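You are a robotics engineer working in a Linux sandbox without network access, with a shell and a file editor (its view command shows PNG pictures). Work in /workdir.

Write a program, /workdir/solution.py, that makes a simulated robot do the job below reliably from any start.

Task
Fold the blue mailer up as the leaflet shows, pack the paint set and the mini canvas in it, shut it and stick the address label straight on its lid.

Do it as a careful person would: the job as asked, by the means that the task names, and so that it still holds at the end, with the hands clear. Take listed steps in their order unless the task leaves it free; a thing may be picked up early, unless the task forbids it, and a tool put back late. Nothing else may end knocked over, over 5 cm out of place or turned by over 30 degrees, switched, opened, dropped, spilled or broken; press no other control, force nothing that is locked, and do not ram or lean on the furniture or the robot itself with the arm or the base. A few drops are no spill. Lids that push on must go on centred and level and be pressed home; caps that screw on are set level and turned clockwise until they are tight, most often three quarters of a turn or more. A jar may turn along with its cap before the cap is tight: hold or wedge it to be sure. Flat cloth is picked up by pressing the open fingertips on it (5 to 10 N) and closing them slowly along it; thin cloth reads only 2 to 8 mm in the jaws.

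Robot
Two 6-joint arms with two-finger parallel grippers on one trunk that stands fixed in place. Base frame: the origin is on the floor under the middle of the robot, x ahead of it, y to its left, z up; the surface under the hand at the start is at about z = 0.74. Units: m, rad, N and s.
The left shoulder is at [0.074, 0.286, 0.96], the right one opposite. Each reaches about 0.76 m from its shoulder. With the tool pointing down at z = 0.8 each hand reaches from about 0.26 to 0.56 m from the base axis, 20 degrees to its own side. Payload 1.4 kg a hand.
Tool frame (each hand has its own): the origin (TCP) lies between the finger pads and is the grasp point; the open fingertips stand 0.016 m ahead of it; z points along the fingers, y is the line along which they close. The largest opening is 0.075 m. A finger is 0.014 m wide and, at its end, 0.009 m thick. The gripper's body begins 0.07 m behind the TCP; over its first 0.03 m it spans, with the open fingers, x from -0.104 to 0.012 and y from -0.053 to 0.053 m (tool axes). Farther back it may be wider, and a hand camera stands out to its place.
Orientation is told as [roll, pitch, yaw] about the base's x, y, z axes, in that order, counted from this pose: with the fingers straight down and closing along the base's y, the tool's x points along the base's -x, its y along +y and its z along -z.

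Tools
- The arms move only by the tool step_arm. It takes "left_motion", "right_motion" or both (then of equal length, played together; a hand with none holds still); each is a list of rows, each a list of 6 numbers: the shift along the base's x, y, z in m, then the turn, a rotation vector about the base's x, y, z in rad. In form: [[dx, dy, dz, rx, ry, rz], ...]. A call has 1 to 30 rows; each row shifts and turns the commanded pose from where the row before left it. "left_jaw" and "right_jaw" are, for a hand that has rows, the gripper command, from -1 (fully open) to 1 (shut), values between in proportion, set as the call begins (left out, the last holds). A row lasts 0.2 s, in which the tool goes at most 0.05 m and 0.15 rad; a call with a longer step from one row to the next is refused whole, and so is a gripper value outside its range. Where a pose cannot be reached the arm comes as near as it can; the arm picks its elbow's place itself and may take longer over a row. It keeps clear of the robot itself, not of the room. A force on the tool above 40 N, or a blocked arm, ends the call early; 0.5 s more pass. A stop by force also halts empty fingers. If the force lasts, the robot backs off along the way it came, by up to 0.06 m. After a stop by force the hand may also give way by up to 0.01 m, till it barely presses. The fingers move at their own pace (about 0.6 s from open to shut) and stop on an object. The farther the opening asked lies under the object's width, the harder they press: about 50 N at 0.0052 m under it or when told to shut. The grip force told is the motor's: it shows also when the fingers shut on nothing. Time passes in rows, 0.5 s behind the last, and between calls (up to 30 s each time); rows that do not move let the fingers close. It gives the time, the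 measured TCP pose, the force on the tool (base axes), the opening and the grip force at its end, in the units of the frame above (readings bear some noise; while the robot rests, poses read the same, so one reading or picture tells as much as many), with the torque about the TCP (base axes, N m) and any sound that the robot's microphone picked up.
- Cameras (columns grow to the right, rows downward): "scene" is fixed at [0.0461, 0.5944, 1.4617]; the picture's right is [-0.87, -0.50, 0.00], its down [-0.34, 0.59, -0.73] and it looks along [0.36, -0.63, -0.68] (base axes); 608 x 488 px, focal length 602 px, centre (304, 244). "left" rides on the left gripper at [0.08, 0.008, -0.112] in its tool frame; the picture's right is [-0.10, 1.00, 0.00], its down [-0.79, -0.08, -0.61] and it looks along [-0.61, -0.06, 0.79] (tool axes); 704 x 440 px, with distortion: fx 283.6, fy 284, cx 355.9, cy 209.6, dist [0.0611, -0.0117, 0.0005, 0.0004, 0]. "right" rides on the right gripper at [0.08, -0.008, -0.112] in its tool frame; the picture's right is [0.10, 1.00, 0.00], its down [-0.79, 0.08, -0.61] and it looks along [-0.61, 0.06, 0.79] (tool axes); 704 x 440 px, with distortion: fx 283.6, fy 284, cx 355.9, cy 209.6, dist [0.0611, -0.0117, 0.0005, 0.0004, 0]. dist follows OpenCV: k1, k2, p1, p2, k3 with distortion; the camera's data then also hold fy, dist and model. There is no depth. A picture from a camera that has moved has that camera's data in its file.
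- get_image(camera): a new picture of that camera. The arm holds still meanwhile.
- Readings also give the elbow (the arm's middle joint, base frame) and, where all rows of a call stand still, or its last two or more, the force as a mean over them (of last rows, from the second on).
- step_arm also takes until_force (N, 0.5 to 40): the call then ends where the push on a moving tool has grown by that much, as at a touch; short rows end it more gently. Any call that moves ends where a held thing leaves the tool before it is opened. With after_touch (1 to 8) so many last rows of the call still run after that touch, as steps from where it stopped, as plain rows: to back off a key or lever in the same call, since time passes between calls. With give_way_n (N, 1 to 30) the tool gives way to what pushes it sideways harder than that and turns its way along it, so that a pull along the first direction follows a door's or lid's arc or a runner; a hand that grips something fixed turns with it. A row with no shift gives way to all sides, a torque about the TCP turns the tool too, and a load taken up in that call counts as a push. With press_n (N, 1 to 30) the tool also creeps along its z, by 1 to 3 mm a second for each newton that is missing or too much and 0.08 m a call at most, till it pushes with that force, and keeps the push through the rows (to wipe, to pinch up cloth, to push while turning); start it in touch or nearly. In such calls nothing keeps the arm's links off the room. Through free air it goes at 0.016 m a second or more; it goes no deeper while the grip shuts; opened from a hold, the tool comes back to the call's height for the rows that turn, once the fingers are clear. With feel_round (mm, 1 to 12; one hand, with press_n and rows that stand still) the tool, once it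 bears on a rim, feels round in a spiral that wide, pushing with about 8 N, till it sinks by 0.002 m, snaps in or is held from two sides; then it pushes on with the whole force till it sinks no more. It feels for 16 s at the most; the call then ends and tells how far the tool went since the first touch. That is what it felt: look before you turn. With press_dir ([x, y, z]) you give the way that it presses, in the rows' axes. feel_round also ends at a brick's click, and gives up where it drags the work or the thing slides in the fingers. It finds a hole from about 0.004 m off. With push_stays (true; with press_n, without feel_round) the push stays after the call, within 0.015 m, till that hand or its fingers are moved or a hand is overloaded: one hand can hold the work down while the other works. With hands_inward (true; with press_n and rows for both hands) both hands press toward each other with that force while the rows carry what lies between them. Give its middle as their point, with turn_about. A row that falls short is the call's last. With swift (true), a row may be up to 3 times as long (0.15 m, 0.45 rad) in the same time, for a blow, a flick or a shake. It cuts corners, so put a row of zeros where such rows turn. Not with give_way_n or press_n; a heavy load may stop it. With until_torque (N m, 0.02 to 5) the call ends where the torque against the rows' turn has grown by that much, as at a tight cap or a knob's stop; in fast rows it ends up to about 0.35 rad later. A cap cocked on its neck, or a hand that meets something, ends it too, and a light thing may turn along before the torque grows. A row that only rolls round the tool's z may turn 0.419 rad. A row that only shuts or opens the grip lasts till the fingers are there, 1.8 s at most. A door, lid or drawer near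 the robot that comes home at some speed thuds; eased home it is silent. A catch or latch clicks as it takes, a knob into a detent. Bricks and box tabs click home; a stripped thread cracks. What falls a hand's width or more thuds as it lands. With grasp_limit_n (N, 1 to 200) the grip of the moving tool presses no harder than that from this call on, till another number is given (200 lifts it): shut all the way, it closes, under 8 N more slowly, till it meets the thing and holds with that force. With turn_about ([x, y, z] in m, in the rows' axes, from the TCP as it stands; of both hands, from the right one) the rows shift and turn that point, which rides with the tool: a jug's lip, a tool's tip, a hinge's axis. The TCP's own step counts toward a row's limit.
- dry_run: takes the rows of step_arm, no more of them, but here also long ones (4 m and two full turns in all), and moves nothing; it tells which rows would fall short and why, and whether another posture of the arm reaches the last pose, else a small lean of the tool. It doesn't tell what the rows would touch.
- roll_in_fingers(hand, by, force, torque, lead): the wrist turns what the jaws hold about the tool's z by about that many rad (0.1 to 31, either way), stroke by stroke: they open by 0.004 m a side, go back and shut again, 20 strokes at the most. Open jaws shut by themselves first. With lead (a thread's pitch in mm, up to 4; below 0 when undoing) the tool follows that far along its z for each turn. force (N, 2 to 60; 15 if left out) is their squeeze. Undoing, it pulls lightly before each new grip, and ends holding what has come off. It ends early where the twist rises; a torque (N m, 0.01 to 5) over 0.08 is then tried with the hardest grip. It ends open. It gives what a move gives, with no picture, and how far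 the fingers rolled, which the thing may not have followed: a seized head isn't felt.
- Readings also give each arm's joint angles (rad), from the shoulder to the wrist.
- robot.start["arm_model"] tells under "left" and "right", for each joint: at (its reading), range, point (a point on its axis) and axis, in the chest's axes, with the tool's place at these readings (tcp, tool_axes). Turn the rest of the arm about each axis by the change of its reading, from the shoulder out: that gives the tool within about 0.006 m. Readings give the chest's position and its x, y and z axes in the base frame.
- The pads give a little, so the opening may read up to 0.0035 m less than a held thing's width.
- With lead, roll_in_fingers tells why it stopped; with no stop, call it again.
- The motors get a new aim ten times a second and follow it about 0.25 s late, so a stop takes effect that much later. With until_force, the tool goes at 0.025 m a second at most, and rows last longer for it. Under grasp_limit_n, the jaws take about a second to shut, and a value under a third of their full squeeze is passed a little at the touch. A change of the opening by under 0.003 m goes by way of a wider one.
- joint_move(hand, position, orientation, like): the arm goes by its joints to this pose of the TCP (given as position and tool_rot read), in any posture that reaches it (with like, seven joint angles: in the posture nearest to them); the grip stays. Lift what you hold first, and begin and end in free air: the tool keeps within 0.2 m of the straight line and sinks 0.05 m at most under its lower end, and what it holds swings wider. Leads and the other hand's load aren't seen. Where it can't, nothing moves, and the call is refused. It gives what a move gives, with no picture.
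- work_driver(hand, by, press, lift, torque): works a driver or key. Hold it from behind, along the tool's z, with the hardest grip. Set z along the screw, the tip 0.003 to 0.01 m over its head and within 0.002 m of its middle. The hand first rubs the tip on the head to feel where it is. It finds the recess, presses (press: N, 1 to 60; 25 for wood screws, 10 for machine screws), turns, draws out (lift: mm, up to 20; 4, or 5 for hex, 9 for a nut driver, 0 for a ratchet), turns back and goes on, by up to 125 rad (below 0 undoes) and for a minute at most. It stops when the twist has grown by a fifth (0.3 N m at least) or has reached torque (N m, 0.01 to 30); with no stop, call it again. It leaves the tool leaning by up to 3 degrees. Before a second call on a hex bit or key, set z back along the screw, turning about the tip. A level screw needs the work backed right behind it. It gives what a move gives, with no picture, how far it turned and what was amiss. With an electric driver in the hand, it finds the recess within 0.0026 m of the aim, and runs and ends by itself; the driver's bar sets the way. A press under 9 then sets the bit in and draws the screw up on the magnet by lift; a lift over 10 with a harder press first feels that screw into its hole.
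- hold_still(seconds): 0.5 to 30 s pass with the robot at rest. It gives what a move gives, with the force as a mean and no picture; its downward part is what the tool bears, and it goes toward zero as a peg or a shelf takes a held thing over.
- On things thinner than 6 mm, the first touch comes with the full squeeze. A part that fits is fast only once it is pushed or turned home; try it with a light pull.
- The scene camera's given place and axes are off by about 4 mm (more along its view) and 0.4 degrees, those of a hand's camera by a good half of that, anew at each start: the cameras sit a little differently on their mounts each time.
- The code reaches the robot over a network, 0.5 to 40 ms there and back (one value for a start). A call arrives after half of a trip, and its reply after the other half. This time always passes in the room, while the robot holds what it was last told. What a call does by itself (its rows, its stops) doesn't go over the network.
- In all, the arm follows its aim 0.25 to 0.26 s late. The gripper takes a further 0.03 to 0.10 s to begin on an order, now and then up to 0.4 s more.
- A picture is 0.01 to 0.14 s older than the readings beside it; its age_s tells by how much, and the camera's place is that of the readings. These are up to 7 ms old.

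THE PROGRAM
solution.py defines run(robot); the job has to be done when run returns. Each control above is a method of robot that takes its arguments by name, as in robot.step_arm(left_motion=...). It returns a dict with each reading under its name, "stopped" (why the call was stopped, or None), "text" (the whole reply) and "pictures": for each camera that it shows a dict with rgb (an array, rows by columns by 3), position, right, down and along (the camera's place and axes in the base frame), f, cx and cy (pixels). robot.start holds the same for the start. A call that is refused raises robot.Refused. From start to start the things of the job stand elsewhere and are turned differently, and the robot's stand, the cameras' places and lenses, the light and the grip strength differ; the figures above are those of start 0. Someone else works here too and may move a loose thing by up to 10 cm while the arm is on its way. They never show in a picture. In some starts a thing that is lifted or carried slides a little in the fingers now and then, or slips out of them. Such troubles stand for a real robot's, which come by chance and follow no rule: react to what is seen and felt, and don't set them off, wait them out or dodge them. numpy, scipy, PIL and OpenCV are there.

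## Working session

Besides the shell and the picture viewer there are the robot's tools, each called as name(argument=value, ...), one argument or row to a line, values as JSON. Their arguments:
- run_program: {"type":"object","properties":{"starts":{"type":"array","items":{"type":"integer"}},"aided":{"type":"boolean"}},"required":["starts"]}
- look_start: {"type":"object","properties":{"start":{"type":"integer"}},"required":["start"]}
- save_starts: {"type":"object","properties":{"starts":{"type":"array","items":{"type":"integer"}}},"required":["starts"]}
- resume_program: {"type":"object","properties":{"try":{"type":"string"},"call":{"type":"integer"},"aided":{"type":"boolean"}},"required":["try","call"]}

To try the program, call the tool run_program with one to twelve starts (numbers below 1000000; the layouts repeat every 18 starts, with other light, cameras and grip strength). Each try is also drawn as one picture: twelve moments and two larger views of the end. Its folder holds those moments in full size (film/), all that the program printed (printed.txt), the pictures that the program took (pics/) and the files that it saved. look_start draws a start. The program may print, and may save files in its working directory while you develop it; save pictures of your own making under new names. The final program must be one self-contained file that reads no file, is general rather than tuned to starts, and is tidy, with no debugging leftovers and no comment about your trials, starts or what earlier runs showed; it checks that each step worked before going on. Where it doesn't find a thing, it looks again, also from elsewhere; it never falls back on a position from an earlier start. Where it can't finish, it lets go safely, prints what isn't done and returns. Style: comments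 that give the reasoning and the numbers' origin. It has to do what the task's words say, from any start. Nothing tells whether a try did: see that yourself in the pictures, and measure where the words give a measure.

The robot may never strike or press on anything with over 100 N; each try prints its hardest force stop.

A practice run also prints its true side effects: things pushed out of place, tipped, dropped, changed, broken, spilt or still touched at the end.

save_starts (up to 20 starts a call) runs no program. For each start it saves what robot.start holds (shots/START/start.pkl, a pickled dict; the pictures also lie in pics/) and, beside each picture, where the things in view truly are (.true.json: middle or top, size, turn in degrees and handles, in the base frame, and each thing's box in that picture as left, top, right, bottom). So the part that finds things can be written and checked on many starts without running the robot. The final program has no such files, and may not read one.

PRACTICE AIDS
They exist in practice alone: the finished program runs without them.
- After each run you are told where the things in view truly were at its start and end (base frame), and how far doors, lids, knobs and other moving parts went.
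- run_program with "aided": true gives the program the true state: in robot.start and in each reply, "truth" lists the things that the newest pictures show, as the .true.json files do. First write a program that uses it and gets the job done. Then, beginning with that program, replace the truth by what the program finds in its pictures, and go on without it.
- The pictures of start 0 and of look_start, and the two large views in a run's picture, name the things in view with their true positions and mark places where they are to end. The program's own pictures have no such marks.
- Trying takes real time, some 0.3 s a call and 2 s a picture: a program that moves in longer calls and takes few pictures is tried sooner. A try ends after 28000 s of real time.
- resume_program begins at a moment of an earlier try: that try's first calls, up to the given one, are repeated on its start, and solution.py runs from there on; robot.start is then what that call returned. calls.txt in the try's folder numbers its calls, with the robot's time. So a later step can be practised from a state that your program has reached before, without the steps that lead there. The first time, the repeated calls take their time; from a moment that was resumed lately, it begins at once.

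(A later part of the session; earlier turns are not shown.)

```bash
cd /workdir; ./o | cut -c1-190 > /tmp/o.txt; grep -n "^##" /tmp/o.txt; wc /tmp/o.txt; awk '/^## /{p=($2~/start[45]$/)} p' /tmp/o.txt
```

```text
1:## runs/076_start11
102:## runs/076_start15
179:## runs/076_start2
284:## runs/076_start4
312:## runs/076_start5
350:## runs/076_start8
  437  4148 24800 /tmp/o.txt
## runs/076_start4
calibration 34 35 [1.68 1.34 1.28 1.26 1.49 1.78]
== mark a 71
 t 74 cpu 13
 before [401.25 301.98 842.47] [-0. -0. 5.] 40.1 {'centre': [0.465, 0.283, 0.815], 'size': [0.054, 0.07, 0.0], 'yaw': -108.0, 'tilt': 0, 'foot_top_z': [0.815, 0.816], 'n': 75} [('label feede
 at [431.37 291.98 820.46] [-1. 1. 3.] 40.1 {'centre': [0.465, 0.283, 0.815], 'size': [0.054, 0.07, 0.0], 'yaw': -108.0, 'tilt': 0, 'foot_top_z': [0.815, 0.816], 'n': 78} [('label feeder', [
 shut [431.77 291.86 820.42] [-0. 0. 0.] 0.0 {'centre': [0.467, 0.283, 0.821], 'size': [0.054, 0.07, 0.0], 'yaw': -108.0, 'tilt': 1, 'foot_top_z': [0.815, 0.828], 'n': 81} [('label feeder', 
 lift 0 [427.77 292.62 834.6 ] [ 2. 0. -5.] 0.0 {'centre': [0.462, 0.284, 0.829], 'size': [0.054, 0.07, 0.0], 'yaw': -108.0, 'tilt': 21, 'foot_top_z': [0.815, 0.842], 'n': 84} [('label feede
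 lift 1 [436.35 289.47 860.89] [ 0. 0. -5.] 0.0 {'centre': [0.468, 0.282, 0.849], 'size': [0.054, 0.07, 0.0], 'yaw': -108.0, 'tilt': 33, 'foot_top_z': [0.83, 0.868], 'n': 87} [('label feeder
 lift 2 [439.82 289.32 890.92] [ 2. 0. -3.] 0.0 {'centre': [0.472, 0.282, 0.879], 'size': [0.054, 0.07, 0.0], 'yaw': -108.0, 'tilt': 33, 'foot_top_z': [0.86, 0.898], 'n': 90} [('label feeder
 lift 3 [431.36 292.92 920.48] [ 2. 0. -3.] 0.0 {'centre': [0.463, 0.284, 0.909], 'size': [0.054, 0.07, 0.0], 'yaw': -108.0, 'tilt': 33, 'foot_top_z': [0.89, 0.928], 'n': 93} [('label feeder
== mark l 93
 t 101 cpu 14
place [ 0.29 -0.08 0.74] -168.038
 above [283.92 -61.87 838.89] [ 0. -0. 1.] 0.0 {'centre': [0.298, -0.083, 0.819], 'size': [0.054, 0.07, 0.0], 'yaw': -168.0, 'tilt': 48, 'foot_top_z': [0.794, 0.845], 'n': 98} [('label feede
 down 0.05 [285.87 -80.53 798.66] [-1. 4. 2.] 0.0 {'centre': [0.301, -0.101, 0.779], 'size': [0.054, 0.07, 0.0], 'yaw': -168.0, 'tilt': 48, 'foot_top_z': [0.753, 0.805], 'n': 101} [('label f
Traceback (most recent call last):
 File "solution.py", line 2293, in run
 try: main(rec)
 File "solution.py", line 2415, in main
 if abs(c[0]-0.465)+abs(c[1]-0.283)<0.01: return label_test(b,30)
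 File "solution.py", line 2392, in label_test
 rig.move({L:shifted(P@A,h*EZ+(0.022-back)*P[:3,1]*1)},speed=0.04); label_note(b,L,'down',h)
 File "solution.py", line 519, in move
 return self.play(paths, jaws, **options)
 File "solution.py", line 504, in play
 raise Trouble(next(line for line in reply["text"].splitlines() if "out of reach" in line))
<run_path>.Trouble: left hand out of reach, approached as far as the arm can: row 1 (row 1: the arm would meet the robot's body; short by 0.004 m and 0.0 rad)
## runs/076_start5
calibration 31 33 [1.25 1.16 1.11 1.15 1.37 1.7 ]
== mark a 67
 t 70 cpu 12
 before [352.61 391.99 852.86] [2. 2. 2.] 39.9 {'centre': [0.399, 0.395, 0.815], 'size': [0.054, 0.07, 0.0], 'yaw': -87.0, 'tilt': 0, 'foot_top_z': [0.815, 0.816], 'n': 71} [('label feeder',
 at [377.43 391.91 821.67] [-2. 2. 3.] 39.9 {'centre': [0.399, 0.395, 0.815], 'size': [0.054, 0.07, 0.0], 'yaw': -87.0, 'tilt': 0, 'foot_top_z': [0.815, 0.816], 'n': 74} [('label feeder', [0
 shut [379.8 392.79 823.36] [-1. 0. 1.] 0.0 {'centre': [0.403, 0.395, 0.824], 'size': [0.054, 0.07, 0.0], 'yaw': -87.0, 'tilt': 0, 'foot_top_z': [0.815, 0.833], 'n': 77} [('label feeder', [0
 lift 0 [373.72 393.18 836.84] [ 1. -1. -4.] 0.0 {'centre': [0.396, 0.394, 0.831], 'size': [0.054, 0.07, 0.0], 'yaw': -87.0, 'tilt': 24, 'foot_top_z': [0.815, 0.846], 'n': 80} [('label feede
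 lift 1 [384.55 393.44 861.94] [-0. 1. -3.] 0.0 {'centre': [0.398, 0.395, 0.844], 'size': [0.054, 0.07, 0.0], 'yaw': -87.0, 'tilt': 52, 'foot_top_z': [0.816, 0.871], 'n': 83} [('label feeder
 lift 2 [388.61 393.99 891.98] [-3. 0. -2.] 0.0 {'centre': [0.403, 0.395, 0.874], 'size': [0.054, 0.07, 0.0], 'yaw': -87.0, 'tilt': 52, 'foot_top_z': [0.847, 0.902], 'n': 86} [('label feeder
 lift 3 [379.06 393.88 921.36] [ 1. -0. -2.] 0.0 {'centre': [0.393, 0.394, 0.903], 'size': [0.054, 0.07, 0.0], 'yaw': -87.0, 'tilt': 52, 'foot_top_z': [0.875, 0.93], 'n': 89} [('label feeder
== mark l 89
 t 97 cpu 13
place [0.42 0.09 0.74] -86.625
 above [401.22 89.78 839.41] [-1. 3. 1.] 0.0 {'centre': [0.416, 0.091, 0.822], 'size': [0.054, 0.07, 0.0], 'yaw': -87.0, 'tilt': 48, 'foot_top_z': [0.796, 0.848], 'n': 94} [('label feeder', 
 down 0.05 [422.23 91.82 800.59] [-1. 2. 2.] 0.0 {'centre': [0.437, 0.092, 0.784], 'size': [0.054, 0.07, 0.0], 'yaw': -87.0, 'tilt': 48, 'foot_top_z': [0.758, 0.81], 'n': 97} [('label feeder
 down 0.035 [422.86 90.71 786.13] [-1. 1. 2.] 0.0 {'centre': [0.438, 0.091, 0.77], 'size': [0.054, 0.07, 0.0], 'yaw': -87.0, 'tilt': 48, 'foot_top_z': [0.744, 0.796], 'n': 100} [('label feed
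 down 0.02 [417.12 90.76 770.15] [-1. 2. 3.] 0.0 {'centre': [0.439, 0.094, 0.761], 'size': [0.054, 0.07, 0.0], 'yaw': -87.0, 'tilt': 29, 'foot_top_z': [0.743, 0.78], 'n': 103} [('label feede
 down 0.008 [412.79 90.1 757.68] [0. 0. 3.] 0.0 {'centre': [0.437, 0.093, 0.755], 'size': [0.054, 0.07, 0.0], 'yaw': -87.0, 'tilt': 14, 'foot_top_z': [0.743, 0.767], 'n': 106} [('label feede
 down 0.002 [411.34 89.56 752.29] [1. 0. 3.] 0.0 {'centre': [0.436, 0.093, 0.752], 'size': [0.054, 0.07, 0.0], 'yaw': -87.0, 'tilt': 1, 'foot_top_z': [0.743, 0.762], 'n': 109} [('label feede
 open [414.58 89.58 756.37] [-0. 1. 3.] 19.9 {'centre': [0.434, 0.092, 0.751], 'size': [0.054, 0.07, 0.0], 'yaw': -87.0, 'tilt': 4, 'foot_top_z': [0.743, 0.759], 'n': 112} [('label feeder', 
 back [386.59 87.27 756.78] [2. 1. 2.] 19.9 {'centre': [0.407, 0.092, 0.751], 'size': [0.054, 0.07, 0.0], 'yaw': -84.0, 'tilt': 16, 'foot_top_z': [0.743, 0.759], 'n': 115} [('label feeder', 
 up [380.38 89.61 830.83] [ 1. -2. -3.] 20.1 {'centre': [0.387, 0.096, 0.809], 'size': [0.054, 0.07, 0.0], 'yaw': -82.0, 'tilt': 80, 'foot_top_z': [0.784, 0.834], 'n': 118} [('label feeder',
 look [0.362, 0.092] -117.0 11 
Traceback (most recent call last):
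 File "solution.py", line 2293, in run
 try: main(rec)
 File "solution.py", line 2416, in main
 if abs(c[0]-0.399)+abs(c[1]-0.395)<0.01: return label_test(b,50)
 File "solution.py", line 2399, in label_test
 b.slide(a,w,st); print('drag',v,st[-1][:2,3],np.degrees(yaw_of(st[-1])),b.mailer.T[:2,3]); b.look(a); print(b.mailer.T[:2,3],np.degrees(yaw_of(b.mailer.T)))
 File "solution.py", line 1399, in slide
 rig.move({arm: self.mailer.T @ above}, speed=0.15)
 File "solution.py", line 519, in move
 return self.play(paths, jaws, **options)
 File "solution.py", line 470, in play
 raise Trouble(f"the {arm.hand} hand can't reach {np.round(target[:3, 3], 3)}")
<run_path>.Trouble: the left hand can't reach [0.51 0.04 0.8 ]
```

```bash
cd /workdir; wc -l /tmp/o.txt src/*.py x.py e48.py; sed -n 1,180p /tmp/o.txt | cut -c1-220
```

```text
   437 /tmp/o.txt
   211 src/arm.py
   282 src/bench.py
   146 src/blank.py
    46 src/dev.py
   508 src/fold.py
    92 src/hand.py
   184 src/kin.py
   136 src/mailer.py
   145 src/pack.py
   264 src/plan.py
    80 src/see.py
   106 src/survey.py
    92 src/things.py
    74 x.py
    48 e48.py
  2851 total
## runs/076_start11
calibration 33 35 [1.39 1.33 1.37 1.32 1.61 1.63]
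== mark a 71
 t 71 cpu 12
aside canvas [ 0.45 -0.28] right (1, -12) [ 0.46 -0.48]
 find canvas [0.452, -0.282, 0.75] 59.0 2 True [105.02 228.87 0. ]
 find canvas [0.462, -0.479, 0.748] 58.0 0 True [301.82 242.3 0. ]
aside paint set [ 0.34 -0.38] right (1, 0) [ 0.34 -0.46]
 find paint set [0.339, -0.382, 0.749] -135.0 0 True [206.98 117.63 0. ]
 find paint set [0.342, -0.457, 0.749] -150.0 0 True [281.91 121.94 0. ]
-- crease the tuck flap right (25, 1) None
!! stopped in row 2 (right hand): the force on the tool passed its limit at 40 N (the readings are from after the stop); the commanded pose is now the measured one
 look [0.228, -0.173] -91.0 
-- crease the wing flap right (163.7, 1) None
 look llw=23 [0.228, -0.169] -90.0 
 look llw=35 [0.227, -0.167] -90.0 
 look llw=54 [0.226, -0.165] -90.0 
 look llw=65 [0.227, -0.17] -89.0 
 held [-34.6 160.1 5.9] [-1. 2. 23.] 18.1 0 llw=161 [0.227, -0.169] -89.0 
 look llw=96 [0.227, -0.169] -89.0 
-- crease the wing flap right (163.7, -1) None
 look rlw=23 [0.227, -0.172] -89.0 
 look rlw=37 [0.227, -0.173] -90.0 
 look rlw=65 [0.227, -0.17] -90.0 
 held [ 38.5 161.9 7.4] [-1. 5. 20.] 19.0 0 rlw=158 [0.227, -0.171] -90.0 
 look rlw=94 [0.226, -0.171] -90.0 
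-- crease the tuck flap right (25, -1) None
 look tf=23 [0.229, -0.171] -90.0 
 look tf=36 [0.233, -0.171] -90.0 
 look llw=94 tf=42 [0.232, -0.171] -90.0 
 look tf=66 [0.229, -0.169] -90.0 
station [ 0.38 -0.16] -135 [22.41 25.06 21.26] 37.803
 look rlw=88 [0.374, -0.151] -134.0 
-- crease the top flap right (-22, -1) None
 look liw=19 [0.37, -0.16] -132.0 
 look liw=33 [0.376, -0.157] -132.0 
 look liw=40 [0.381, -0.153] -132.0 
 look lwt=34 [0.384, -0.154] -132.0 
-- crease the top flap right (22, -1) None
 look riw=18 [0.383, -0.155] -132.0 
 look riw=31 [0.382, -0.157] -132.0 
 look riw=36 [0.378, -0.16] -132.0 
 look riw=42 [0.374, -0.163] -132.0 
 look rwt=36 [0.379, -0.152] -132.0 
-- crease the front flap right (30, 1) None
 look fw=21 [0.376, -0.15] -133.0 
!! stopped in row 2 (right hand): the force on the tool passed its limit at 40 N (the readings are from after the stop); the commanded pose is now the measured one
 look [0.375, -0.15] -133.0 
station [ 0.37 -0.17] -148 [21.1] 27.414
 look [0.372, -0.164] -147.0 
-- crease the front flap right (-30, 1) None
 look fw=32 [0.371, -0.164] -147.0 
 look fw=65 [0.373, -0.168] -147.0 
!! stopped in row 1 (right hand): the force on the tool passed its limit at 40 N (the readings are from after the stop); the commanded pose is now the measured one
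 look [0.389, -0.198] -149.0 
-- crease the front flap right (30, 1) None
 held [ 33.8 -11.8 10.3] [-5. -1. 21.] 14.7 6 fw=147 lfe=-29 rfe=-29 [0.388, -0.197] -149.0 
 look fw=88 lfe=-12 rfe=-12 [0.388, -0.2] -149.0 
== mark b 403
 t 540 cpu 26
station [ 0.37 -0.13] -164 [24.07] 31.146
 look [0.372, -0.125] -163.0 
-- fold the back wall right (-25, 1, -20) (('floor', 45, -20), (-90.0, 4.0), 180)
 back 152.204 155.413 [-36.5 51.3 79.8] [-5. -0. 11.] 2.6 39 bw=140 fw=85 lbe=-10 l=-105 rbe=-10 rlw=36 tf=3 [0.367, -0.111] -155.0 
 look bw=77 l=-52 rbe=-1 rlw=60 tf=21 [0.367, -0.114] -157.0 
== mark c 432
 t 600 cpu 30
-- turn a front ear in left (0, 0.036, -1, -14) ((('outer', 1), 118, 0), (50, 26), 45)
 ear [-63.4 -27.5 34. ] [-0. -3. 2.] 1.9 59 lbe=-1 lfe=132 [0.368, -0.114] -157.0 
 look lfe=78 [0.368, -0.114] -157.0 
station [ 0.36 -0.1 ] 91 [21.78 26.25 26.6 ] 50.414
 look fw=87 [0.364, -0.099] 92.0 
-- turn a back ear in right (0, 0.023, 1, 0) ((('outer', 1), 118, 0), (50, 14), 90)
 ear [-64.1 37.4 35.2] [ 1. -1. -1.] 1.8 58 lbe=136 [0.364, -0.099] 92.0 
 look lbe=81 [0.364, -0.099] 92.0 
-- turn a back ear in left (35, 0.072, -1, 8) ((('outer', -1), -118, 0), (130, 14), 90)
 ear [65. 32.1 39.4] [6. 1. 5.] 1.6 58 l=-57 rbe=135 [0.369, -0.1] 90.0 1 
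 look rbe=79 [0.369, -0.1] 90.0 
-- turn a front ear in left (0, 0.036, -1, 18) ((('outer', -1), -118, 0), (130, 14), 90)
 ear [ 62.4 -28.3 34.1] [5. 3. 2.] 1.4 58 rfe=134 [0.368, -0.1] 90.0 
 look rfe=79 rwt=44 [0.368, -0.1] 90.0 
== mark d 498
 t 747 cpu 35
station [ 0.39 -0.09] 68 [26.] 29.146
 look bw=75 lwt=38 [0.398, -0.086] 68.0 
-- raise a side wall left (15, -1, 20) ((('outer', -1), -118, 0), (180, 14), 90)
 look riw=32 row=29 rwt=33 [0.398, -0.085] 68.0 
== mark e1 518
 t 780 cpu 36
station [ 0.38 -0.15] 76 [22.39] 29.732
 look fw=83 [0.385, -0.143] 76.0 
left (18, 1, -15)
 245 [77.2 16.7 27.8] [4. 4. 5.] 25.7 2 bw=72 rbe=89 rfe=89 riw=87 row=89 rwt=69 [0.385, -0.143] 76.0 
 sq 10 [84.3 16.4 31.7] [1. 1. 1.] 10.0 7 riw=113 rwt=64 [0.385, -0.143] 76.0 
 down [86.5 20.5 21.3] [ 1. 0. 28.] 8.1 28 bw=71 riw=117 row=90 rwt=62 [0.385, -0.143] 76.0 
 sq 16 [84.2 19.3 28.9] [-3. -2. -0.] 10.5 15 low=3 [0.385, -0.143] 76.0 3 
 down [88.4 25.7 11.2] [-2. -4. 29.] 8.5 32 low=-0 [0.384, -0.143] 76.0 
helper 0.005 ()
 look rbe=80 rfe=79 riw=69 rlw=63 row=52 rwt=45 [0.384, -0.142] 76.0 
== mark f1 555
 t 830 cpu 41
## runs/076_start15
calibration 34 35 [1.61 1.73 1.75 1.28 1.36 1.49]
== mark a 71
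 t 73 cpu 13
-- crease the top flap left (22, 1) None
 look riw=22 [0.394, 0.048] 68.0 
 look riw=35 [0.394, 0.05] 69.0 
 look riw=38 rwt=35 [0.394, 0.047] 69.0 
-- crease the front flap left (-30, -1) None
 look fw=12 [0.394, 0.047] 70.0 
 look fw=29 [0.39, 0.049] 70.0 
!! stopped in row 2 (left hand): the force on the tool passed its limit at 40 N (the readings are from after the stop); the commanded pose is now the measured one
 look fw=50 [0.367, 0.055] 69.0 
-- crease the front flap left (30, -1) None
 look fw=65 [0.361, 0.059] 70.0 
 held [38.1 12. 4.2] [-1. -4. 11.] 15.0 4 fw=139 lfe=-8 rfe=-8 [0.337, 0.067] 72.0 
 look fw=82 lfe=-0 rfe=-0 [0.339, 0.065] 72.0 
-- crease the front flap right (-30, -1) None
 held [-39.6 -5.2 5.9] [ 1. -1. 28.] 19.3 3 fw=146 lfe=-26 rfe=-26 [0.334, 0.065] 71.0 
 look fw=87 lfe=-10 rfe=-10 [0.333, 0.066] 71.0 
station [0.34 0.17] 161 [ 22. 15.5 -1000. 22. ] 51.914
 look [0.346, 0.169] 161.0 
-- crease the tuck flap left (-25, -1) None
 look tf=16 [0.345, 0.165] 161.0 
 look tf=31 [0.345, 0.163] 160.0 
 look tf=66 [0.346, 0.165] 160.0 
-- crease the top flap left (22, 1) None
 look liw=19 [0.336, 0.169] 160.0 
 look liw=35 [0.339, 0.168] 160.0 
 look liw=45 lwt=22 [0.33, 0.171] 159.0 
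station [0.47 0.05] 77 [16.52 25.06] 67.252
 look [0.481, 0.05] 78.0 
-- crease the wing flap left (163.7, -1) None
 look llw=23 [0.48, 0.047] 78.0 
 look llw=40 [0.479, 0.043] 78.0 
 look llw=64 [0.48, 0.047] 78.0 
 held [-35.3 165.2 5.9] [-1. -2. 20.] 17.5 0 llw=161 [0.48, 0.045] 78.0 
 look llw=96 [0.48, 0.045] 78.0 
station [0.46 0.02] 93 [24.3] 28.146
 look llw=89 [0.465, 0.017] 93.0 
-- crease the wing flap right (163.7, 1) None
 look rlw=23 [0.464, 0.019] 93.0 
 look rlw=41 [0.464, 0.022] 93.0 
 look rlw=65 [0.468, 0.02] 93.0 
 held [ 32.1 169.4 3.7] [-1. 1. 25.] 18.3 0 rlw=160 [0.468, 0.022] 93.0 
 look rlw=96 [0.468, 0.022] 93.0 
== mark b 355
 t 489 cpu 21
station [0.36 0.02] 168 [21.36] 40.285
 look [0.366, 0.025] 168.0 
-- fold the back wall right (25, 1, 20) (('floor', -45, -20), (-90.0, 4.0), 0)
!! right hand out of reach, approached as far as the arm can: row 16 (row 16: the arm would meet the other arm; short by 0.003 m and 0.0 rad)
 look bw=30 llw=87 [0.381, 0.073] 165.0 30 
-- fold the back wall right (25, 1, 0) (('floor', -45, -20), (-90.0, 4.0), 0)
 back 154.457 152.869 [37.1 52.2 86.8] [ 7. 6. 19.] 2.2 33 bw=2 fw=83 llw=77 l=110 tf=-78 [0.385, 0.1] 165.0 
 look bw=18 l=52 tf=-26 [0.385, 0.099] 165.0 
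-- fold the back wall right (-25, 1, 0) (('floor', 25, -20), (-11.309, 20.396), 0)
!! stopped in row 5 (right hand): the force on the tool passed its limit at 50 N (the readings are from after the stop); the commanded pose is now the measured one
 look bw=8 l=50 tf=5 [0.387, 0.106] 165.0 
-- fold the back wall right (-25, 1, -20) (('floor', 25, -20), (-11.309, 20.396), 0)
 back 157.94 153.554 [-21.2 42.4 88.3] [ 4. 17. 24.] 2.0 51 bw=34 l=110 tf=-112 [0.389, 0.107] 166.0 
 look bw=18 l=64 tf=-53 [0.389, 0.107] 166.0 
station [0.37 0.14] 151 [17.58] 28.146
 look [0.377, 0.141] 152.0 
-- fold the back wall right (-25, 1, 20) (('floor', 25, -20), (-11.309, 20.396), 0)
!! stopped in row 8 (right hand): the force on the tool passed its limit at 48 N (the readings are from after the stop); the commanded pose is now the measured one
 look bw=14 tf=-46 [0.377, 0.141] 152.0 
Traceback (most recent call last):
 File "solution.py", line 2293, in run
 try: main(rec)
 File "solution.py", line 2417, in main
 whole(b)
 File "solution.py", line 2403, in whole
 b.do([BackWall()]); keep(b,'c')
 File "solution.py", line 1449, in do
 raise Trouble("it didn't work to " + step.name)
<run_path>.Trouble: it didn't work to fold the back wall
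## runs/076_start2
calibration 32 34 [1.5 1.44 1.25 1.43 1.37 1.29]
```

```bash
cd /workdir; sed -n 180,437p /tmp/o.txt | cut -c1-200
```

```text
calibration 32 34 [1.5 1.44 1.25 1.43 1.37 1.29]
== mark a 69
 t 71 cpu 12
-- crease the top flap right (22, -1) None
 look riw=19 [0.362, -0.122] -111.0 
 look riw=31 [0.367, -0.113] -111.0 
 look riw=37 [0.366, -0.114] -112.0 
 look riw=40 rwt=33 [0.369, -0.113] -113.0 
station [ 0.32 -0.13] -128 [ 28. 28. 28. -1000. 22.01] 33.746
 look rwt=35 [0.323, -0.127] -128.0 
-- crease the front flap right (-30, 1) None
 look fw=20 [0.321, -0.125] -128.0 
 look fw=33 [0.319, -0.124] -127.0 
!! stopped in row 1 (right hand): the force on the tool passed its limit at 40 N (the readings are from after the stop); the commanded pose is now the measured one
 look [0.318, -0.124] -127.0 
-- crease the tuck flap right (25, -1) None
 look tf=15 [0.32, -0.126] -127.0 
 look tf=32 [0.324, -0.128] -127.0 
 look tf=42 [0.328, -0.13] -128.0 
 look tf=65 [0.325, -0.124] -129.0 
-- crease the top flap right (-22, 1) None
 look liw=20 [0.324, -0.126] -129.0 
!! stopped in row 10 (right hand): the force on the tool passed its limit at 41 N (the readings are from after the stop); the commanded pose is now the measured one
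 look liw=29 [0.323, -0.124] -128.0 
-- crease the top flap right (22, -1) None
 look liw=38 [0.329, -0.121] -128.0 
 look lwt=41 [0.33, -0.123] -128.0 
station [ 0.41 -0.05] 157 [28. 21. 28.] 39.074
 look [0.416, -0.048] 157.0 
-- crease the front flap right (30, 1) None
 look fw=66 [0.416, -0.049] 157.0 
!! stopped in row 1 (right hand): the force on the tool passed its limit at 40 N (the readings are from after the stop); the commanded pose is now the measured one
 look [0.403, -0.087] 161.0 
-- crease the front flap right (30, 1) None
!! stopped in row 1 (right hand): the force on the tool passed its limit at 40 N (the readings are from after the stop); the commanded pose is now the measured one
 look [0.394, -0.12] 164.0 
-- crease the wing flap right (163.7, -1) None
 look llw=24 [0.39, -0.118] 164.0 
 look llw=38 [0.393, -0.12] 164.0 
 look llw=64 [0.388, -0.118] 163.0 
 held [-30.8 165.2 5.3] [-2. 1. 17.] 17.8 0 llw=161 [0.388, -0.117] 163.0 
 look llw=96 [0.388, -0.117] 163.0 
station [ 0.41 -0.12] 155 [21.] 27.414
 look llw=89 [0.415, -0.117] 156.0 
-- crease the wing flap right (163.7, 1) None
 look rlw=20 [0.418, -0.118] 157.0 
 look rlw=34 [0.414, -0.117] 157.0 
 look rlw=65 [0.419, -0.12] 157.0 
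 held [ 40.2 163.6 8.3] [-2. -3. 13.] 18.9 0 rlw=155 [0.417, -0.119] 157.0 
 look rlw=92 [0.417, -0.119] 157.0 
== mark b 361
 t 478 cpu 21
station [ 0.37 -0.11] -166 [21.56] 33.946
 look [0.375, -0.102] -167.0 
-- fold the back wall right (25, 1, -20) (('floor', 0, -20), (-90.0, 4.0), 0)
 back 148.742 154.461 [27.4 56.3 72.9] [ 1. 7. 12.] 2.3 57 bw=150 lbe=-42 llw=67 l=-113 rbe=-42 tf=1 [0.374, -0.099] -168.0 
 look bw=84 lbe=-22 llw=78 l=-57 rbe=-22 tf=20 [0.374, -0.1] -168.0 
== mark c 390
 t 541 cpu 27
-- turn a front ear in left (35, 0.070, -1, -14) ((('outer', 1), 118, 0), (0, 0), 90)
 ear [-62.9 -40.5 36.4] [ 4. -2. -1.] 2.1 57 lfe=136 rfe=-3 [0.374, -0.101] -168.0 
 look lfe=80 [0.374, -0.101] -168.0 
station [ 0.38 -0.13] 162 [ 21.04 -1000. 25.4 ] 40.146
 look bw=79 l=-59 [0.386, -0.132] 162.0 
-- turn a back ear in right (0, 0.049, 1, -7) ((('outer', 1), 118, 0), (-50, 26), 315)
 ear [-63.9 32. 34.7] [-3. -0. 3.] 1.7 57 lbe=135 [0.386, -0.133] 162.0 
 look lbe=80 [0.386, -0.133] 162.0 
-- turn a front ear in left (35, 0.073, 1, 8) ((('outer', -1), -118, 0), (130, 14), 90)
 ear [ 60.3 -40.2 38.8] [-7. 2. 5.] 1.5 57 rfe=135 [0.386, -0.132] 162.0 
 look rfe=80 [0.386, -0.132] 162.0 
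station [ 0.38 -0.09] 72 [22.65] 38.243
 look lwt=43 [0.383, -0.089] 72.0 
-- turn a back ear in left (0, 0.049, -1, 0) ((('outer', -1), -118, 0), (0, 0), 90)
 ear [63.9 35.5 34.1] [ 1. -1. 1.] 1.8 56 rbe=136 [0.382, -0.089] 72.0 
 look rbe=81 [0.382, -0.089] 72.0 
== mark d 464
 t 703 cpu 33
station [ 0.35 -0.11] -63 [24.47] 44.146
 look [0.348, -0.105] -63.0 
-- raise a side wall right (15, 1, 0) ((('outer', -1), -118, 0), (130, 14), 90)
 look riw=31 row=33 rwt=26 [0.349, -0.106] -63.0 
== mark e1 484
 t 746 cpu 35
right (-18, -1, 15)
 245 [ 77.5 -16.9 25. ] [1. 4. 1.] 26.6 1 rbe=89 rfe=89 riw=90 row=89 rwt=67 [0.349, -0.106] -63.0 
 sq 10 [ 85.1 -17.1 29.8] [0. 4. 0.] 9.2 11 riw=110 rwt=69 [0.349, -0.106] -63.0 2 
 down [ 85.8 -19.6 17.1] [-0. -0. 17.] 9.5 12 riw=113 row=90 rwt=67 [0.349, -0.106] -63.0 
 sq 16 [ 84.8 -22.5 28.9] [-0. 1. -0.] 9.1 10 riw=117 rwt=62 [0.349, -0.106] -63.0 2 
Traceback (most recent call last):
 File "solution.py", line 2293, in run
 try: main(rec)
 File "solution.py", line 2417, in main
 whole(b)
 File "solution.py", line 2407, in whole
 step,plan=b.arrange([RollOver(side)]); print(plan[0].hand,plan[1].how); step.run(b,*plan); keep(b,'f%d'%side)
 File "solution.py", line 2060, in run
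 self.lock(bench, arm, stroke[-1][0], holder)
 File "solution.py", line 2074, in lock
 rig.move({arm: arm.loaded(T, -1.3 * force * EZ)}, speed=0.02)
 File "solution.py", line 519, in move
 return self.play(paths, jaws, **options)
 File "solution.py", line 500, in play
 raise Trouble(stop)
<run_path>.Trouble: stopped in row 10 (right hand): the force on the tool passed its limit at 42 N (the readings are from after the stop); the commanded pose is now the measured one
## runs/076_start4
calibration 34 35 [1.68 1.34 1.28 1.26 1.49 1.78]
== mark a 71
 t 74 cpu 13
 before [401.25 301.98 842.47] [-0. -0. 5.] 40.1 {'centre': [0.465, 0.283, 0.815], 'size': [0.054, 0.07, 0.0], 'yaw': -108.0, 'tilt': 0, 'foot_top_z': [0.815, 0.816], 'n': 75} [('label feede
 at [431.37 291.98 820.46] [-1. 1. 3.] 40.1 {'centre': [0.465, 0.283, 0.815], 'size': [0.054, 0.07, 0.0], 'yaw': -108.0, 'tilt': 0, 'foot_top_z': [0.815, 0.816], 'n': 78} [('label feeder', [
 shut [431.77 291.86 820.42] [-0. 0. 0.] 0.0 {'centre': [0.467, 0.283, 0.821], 'size': [0.054, 0.07, 0.0], 'yaw': -108.0, 'tilt': 1, 'foot_top_z': [0.815, 0.828], 'n': 81} [('label feeder', 
 lift 0 [427.77 292.62 834.6 ] [ 2. 0. -5.] 0.0 {'centre': [0.462, 0.284, 0.829], 'size': [0.054, 0.07, 0.0], 'yaw': -108.0, 'tilt': 21, 'foot_top_z': [0.815, 0.842], 'n': 84} [('label feede
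 lift 1 [436.35 289.47 860.89] [ 0. 0. -5.] 0.0 {'centre': [0.468, 0.282, 0.849], 'size': [0.054, 0.07, 0.0], 'yaw': -108.0, 'tilt': 33, 'foot_top_z': [0.83, 0.868], 'n': 87} [('label feeder
 lift 2 [439.82 289.32 890.92] [ 2. 0. -3.] 0.0 {'centre': [0.472, 0.282, 0.879], 'size': [0.054, 0.07, 0.0], 'yaw': -108.0, 'tilt': 33, 'foot_top_z': [0.86, 0.898], 'n': 90} [('label feeder
 lift 3 [431.36 292.92 920.48] [ 2. 0. -3.] 0.0 {'centre': [0.463, 0.284, 0.909], 'size': [0.054, 0.07, 0.0], 'yaw': -108.0, 'tilt': 33, 'foot_top_z': [0.89, 0.928], 'n': 93} [('label feeder
== mark l 93
 t 101 cpu 14
place [ 0.29 -0.08 0.74] -168.038
 above [283.92 -61.87 838.89] [ 0. -0. 1.] 0.0 {'centre': [0.298, -0.083, 0.819], 'size': [0.054, 0.07, 0.0], 'yaw': -168.0, 'tilt': 48, 'foot_top_z': [0.794, 0.845], 'n': 98} [('label feede
 down 0.05 [285.87 -80.53 798.66] [-1. 4. 2.] 0.0 {'centre': [0.301, -0.101, 0.779], 'size': [0.054, 0.07, 0.0], 'yaw': -168.0, 'tilt': 48, 'foot_top_z': [0.753, 0.805], 'n': 101} [('label f
Traceback (most recent call last):
 File "solution.py", line 2293, in run
 try: main(rec)
 File "solution.py", line 2415, in main
 if abs(c[0]-0.465)+abs(c[1]-0.283)<0.01: return label_test(b,30)
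 File "solution.py", line 2392, in label_test
 rig.move({L:shifted(P@A,h*EZ+(0.022-back)*P[:3,1]*1)},speed=0.04); label_note(b,L,'down',h)
 File "solution.py", line 519, in move
 return self.play(paths, jaws, **options)
 File "solution.py", line 504, in play
 raise Trouble(next(line for line in reply["text"].splitlines() if "out of reach" in line))
<run_path>.Trouble: left hand out of reach, approached as far as the arm can: row 1 (row 1: the arm would meet the robot's body; short by 0.004 m and 0.0 rad)
## runs/076_start5
calibration 31 33 [1.25 1.16 1.11 1.15 1.37 1.7 ]
== mark a 67
 t 70 cpu 12
 before [352.61 391.99 852.86] [2. 2. 2.] 39.9 {'centre': [0.399, 0.395, 0.815], 'size': [0.054, 0.07, 0.0], 'yaw': -87.0, 'tilt': 0, 'foot_top_z': [0.815, 0.816], 'n': 71} [('label feeder',
 at [377.43 391.91 821.67] [-2. 2. 3.] 39.9 {'centre': [0.399, 0.395, 0.815], 'size': [0.054, 0.07, 0.0], 'yaw': -87.0, 'tilt': 0, 'foot_top_z': [0.815, 0.816], 'n': 74} [('label feeder', [0
 shut [379.8 392.79 823.36] [-1. 0. 1.] 0.0 {'centre': [0.403, 0.395, 0.824], 'size': [0.054, 0.07, 0.0], 'yaw': -87.0, 'tilt': 0, 'foot_top_z': [0.815, 0.833], 'n': 77} [('label feeder', [0
 lift 0 [373.72 393.18 836.84] [ 1. -1. -4.] 0.0 {'centre': [0.396, 0.394, 0.831], 'size': [0.054, 0.07, 0.0], 'yaw': -87.0, 'tilt': 24, 'foot_top_z': [0.815, 0.846], 'n': 80} [('label feede
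 lift 1 [384.55 393.44 861.94] [-0. 1. -3.] 0.0 {'centre': [0.398, 0.395, 0.844], 'size': [0.054, 0.07, 0.0], 'yaw': -87.0, 'tilt': 52, 'foot_top_z': [0.816, 0.871], 'n': 83} [('label feeder
 lift 2 [388.61 393.99 891.98] [-3. 0. -2.] 0.0 {'centre': [0.403, 0.395, 0.874], 'size': [0.054, 0.07, 0.0], 'yaw': -87.0, 'tilt': 52, 'foot_top_z': [0.847, 0.902], 'n': 86} [('label feeder
 lift 3 [379.06 393.88 921.36] [ 1. -0. -2.] 0.0 {'centre': [0.393, 0.394, 0.903], 'size': [0.054, 0.07, 0.0], 'yaw': -87.0, 'tilt': 52, 'foot_top_z': [0.875, 0.93], 'n': 89} [('label feeder
== mark l 89
 t 97 cpu 13
place [0.42 0.09 0.74] -86.625
 above [401.22 89.78 839.41] [-1. 3. 1.] 0.0 {'centre': [0.416, 0.091, 0.822], 'size': [0.054, 0.07, 0.0], 'yaw': -87.0, 'tilt': 48, 'foot_top_z': [0.796, 0.848], 'n': 94} [('label feeder', 
 down 0.05 [422.23 91.82 800.59] [-1. 2. 2.] 0.0 {'centre': [0.437, 0.092, 0.784], 'size': [0.054, 0.07, 0.0], 'yaw': -87.0, 'tilt': 48, 'foot_top_z': [0.758, 0.81], 'n': 97} [('label feeder
 down 0.035 [422.86 90.71 786.13] [-1. 1. 2.] 0.0 {'centre': [0.438, 0.091, 0.77], 'size': [0.054, 0.07, 0.0], 'yaw': -87.0, 'tilt': 48, 'foot_top_z': [0.744, 0.796], 'n': 100} [('label feed
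 down 0.02 [417.12 90.76 770.15] [-1. 2. 3.] 0.0 {'centre': [0.439, 0.094, 0.761], 'size': [0.054, 0.07, 0.0], 'yaw': -87.0, 'tilt': 29, 'foot_top_z': [0.743, 0.78], 'n': 103} [('label feede
 down 0.008 [412.79 90.1 757.68] [0. 0. 3.] 0.0 {'centre': [0.437, 0.093, 0.755], 'size': [0.054, 0.07, 0.0], 'yaw': -87.0, 'tilt': 14, 'foot_top_z': [0.743, 0.767], 'n': 106} [('label feede
 down 0.002 [411.34 89.56 752.29] [1. 0. 3.] 0.0 {'centre': [0.436, 0.093, 0.752], 'size': [0.054, 0.07, 0.0], 'yaw': -87.0, 'tilt': 1, 'foot_top_z': [0.743, 0.762], 'n': 109} [('label feede
 open [414.58 89.58 756.37] [-0. 1. 3.] 19.9 {'centre': [0.434, 0.092, 0.751], 'size': [0.054, 0.07, 0.0], 'yaw': -87.0, 'tilt': 4, 'foot_top_z': [0.743, 0.759], 'n': 112} [('label feeder', 
 back [386.59 87.27 756.78] [2. 1. 2.] 19.9 {'centre': [0.407, 0.092, 0.751], 'size': [0.054, 0.07, 0.0], 'yaw': -84.0, 'tilt': 16, 'foot_top_z': [0.743, 0.759], 'n': 115} [('label feeder', 
 up [380.38 89.61 830.83] [ 1. -2. -3.] 20.1 {'centre': [0.387, 0.096, 0.809], 'size': [0.054, 0.07, 0.0], 'yaw': -82.0, 'tilt': 80, 'foot_top_z': [0.784, 0.834], 'n': 118} [('label feeder',
 look [0.362, 0.092] -117.0 11 
Traceback (most recent call last):
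 File "solution.py", line 2293, in run
 try: main(rec)
 File "solution.py", line 2416, in main
 if abs(c[0]-0.399)+abs(c[1]-0.395)<0.01: return label_test(b,50)
 File "solution.py", line 2399, in label_test
 b.slide(a,w,st); print('drag',v,st[-1][:2,3],np.degrees(yaw_of(st[-1])),b.mailer.T[:2,3]); b.look(a); print(b.mailer.T[:2,3],np.degrees(yaw_of(b.mailer.T)))
 File "solution.py", line 1399, in slide
 rig.move({arm: self.mailer.T @ above}, speed=0.15)
 File "solution.py", line 519, in move
 return self.play(paths, jaws, **options)
 File "solution.py", line 470, in play
 raise Trouble(f"the {arm.hand} hand can't reach {np.round(target[:3, 3], 3)}")
<run_path>.Trouble: the left hand can't reach [0.51 0.04 0.8 ]
## runs/076_start8
calibration 33 35 [1.53 1.54 1.58 1.13 1.44 1.67]
== mark a 71
 t 72 cpu 13
-- crease the top flap left (-22, -1) None
 look riw=19 [0.346, 0.086] -81.0 
 look riw=36 [0.346, 0.088] -81.0 
 look riw=38 rwt=43 [0.345, 0.09] -81.0 
-- crease the top flap left (-22, 1) None
 look liw=18 [0.346, 0.09] -81.0 
 look liw=31 [0.346, 0.091] -81.0 
 look liw=35 [0.345, 0.093] -81.0 
 look liw=42 lwt=25 [0.348, 0.086] -80.0 
station [0.42 0.1 ] 152 [25.01 28. 20.95 28. ] 60.759
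 look [0.425, 0.105] 153.0 
-- crease the tuck flap left (25, -1) None
 look tf=22 [0.422, 0.102] 153.0 
 look tf=34 [0.42, 0.099] 153.0 
 look tf=42 [0.419, 0.096] 153.0 
 look tf=64 [0.423, 0.099] 153.0 
-- crease the wing flap right (163.7, -1) None
 look llw=18 [0.423, 0.099] 152.0 
 look llw=33 [0.424, 0.098] 152.0 
 look llw=44 [0.428, 0.096] 152.0 
 look llw=65 [0.426, 0.097] 151.0 
 held [-36. 167.6 3.7] [-0. -1. 25.] 18.2 0 llw=161 [0.427, 0.096] 151.0 
 look llw=96 [0.427, 0.096] 151.0 
-- crease the front flap left (30, 1) None
 look fw=22 [0.429, 0.099] 151.0 
!! stopped in row 2 (left hand): the force on the tool passed its limit at 40 N (the readings are from after the stop); the commanded pose is now the measured one
 look [0.429, 0.1] 151.0 
-- crease the wing flap right (163.7, 1) None
 look rlw=26 [0.429, 0.1] 151.0 
 look rlw=38 [0.424, 0.101] 152.0 
 look rlw=65 [0.424, 0.099] 153.0 
 held [ 37.7 166.4 6.9] [-1. -5. 18.] 18.6 0 rlw=159 [0.421, 0.099] 153.0 
 look rlw=95 [0.421, 0.099] 153.0 
-- crease the front flap left (-30, 1) None
 look fw=34 [0.422, 0.1] 153.0 
!! stopped in row 2 (left hand): the force on the tool passed its limit at 40 N (the readings are from after the stop); the commanded pose is now the measured one
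 look [0.422, 0.1] 153.0 
station [0.39 0.11] 145 [21.1] 27.732
 look llw=89 [0.394, 0.114] 146.0 
station [0.37 0.11] 146 [28.] 26.0
 look [0.383, 0.112] 146.0 
-- crease the front flap left (-30, 1) None
 look fw=64 [0.381, 0.107] 146.0 
 held [-25. -8.6 7.8] [-5. -5. 22.] 15.7 0 fw=144 lfe=-28 rfe=-28 [0.377, 0.105] 146.0 
 look fw=88 lfe=-19 rfe=-19 [0.375, 0.104] 146.0 
== mark b 366
 t 491 cpu 21
-- fold the back wall right (-25, 1, 20) (('floor', 25, -20), (-11.309, 20.396), 0)
 back 152.879 152.856 [-23.9 62.8 72.8] [-2. 3. 9.] 2.5 39 bw=151 lbe=-46 llw=91 l=-115 rbe=-46 rlw=93 tf=2 [0.377, 0.105] 147.0 
 look bw=84 l=-58 rbe=-24 tf=18 [0.376, 0.105] 146.0 
== mark c 387
 t 532 cpu 22
-- turn a back ear in right (1.2, 0.022, 1, -7) ((('outer', 1), 118, 0), (-50, 26), 315)
 ear [-64.6 29.8 33.8] [-3. -3. 3.] 2.0 57 lbe=133 l=-60 [0.377, 0.105] 146.0 
 look lbe=79 [0.377, 0.105] 147.0 
station [0.39 0.1 ] 87 [21.78 21.78 26.6 ] 33.414
 look [0.396, 0.104] 87.0 
-- turn a back ear in left (0, 0.053, -1, 0) ((('outer', -1), -118, 0), (130, 14), 90)
 ear [61.5 30.8 33.4] [ 0. -3. 0.] 1.4 57 rbe=137 [0.396, 0.104] 87.0 
 look rbe=81 rwt=40 [0.396, 0.104] 87.0 
-- turn a front ear in left (0, 0.046, -1, 18) ((('outer', -1), -118, 0), (130, 14), 90)
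 ear [ 63.8 -26.8 32.9] [3. 2. 3.] 1.6 57 bw=82 rfe=132 [0.396, 0.104] 88.0 1 
 look rfe=78 rlw=77 [0.396, 0.104] 88.0 
-- turn a front ear in right (0, 0.046, 1, 18) ((('outer', 1), 118, 0), (50, 14), 90)
 ear [-62.9 -26.7 33.8] [-6. 4. 2.] 1.5 57 lfe=133 [0.396, 0.104] 87.0 
 look lfe=78 [0.396, 0.104] 87.0 
== mark d 451
 t 673 cpu 27
-- raise a side wall left (15, -1, 20) ((('outer', -1), -118, 0), (180, 14), 90)
 look riw=29 row=31 rwt=33 [0.396, 0.104] 87.0 
== mark e1 463
 t 692 cpu 27
station [0.38 0.1 ] 94 [23.79] 26.414
 look bw=79 fw=83 lwt=27 [0.385, 0.105] 94.0 
left (0, 1, 0)
 245 [77.6 1.2 26.4] [ 1. -2. 3.] 24.9 2 rbe=89 rfe=89 riw=90 row=90 rwt=66 [0.385, 0.105] 94.0 
 sq 10 [83.9 0.7 31. ] [-1. -2. 0.] 11.5 9 riw=104 rwt=71 [0.385, 0.105] 94.0 2 
 down [86.2 1.9 15.2] [-1. -6. 9.] 8.3 49 riw=111 rwt=69 [0.385, 0.105] 94.0 
 sq 16 [84.6 0.1 29.3] [-1. 2. -0.] 10.4 14 low=3 [0.385, 0.105] 94.0 3 
 down [88.4 3.4 15.9] [-2. -5. 26.] 8.3 33 low=-0 [0.385, 0.105] 94.0 
helper 0.005 ()
 look rbe=81 rfe=78 riw=65 row=51 rwt=44 [0.385, 0.105] 94.0 
== mark f1 500
 t 739 cpu 31
```

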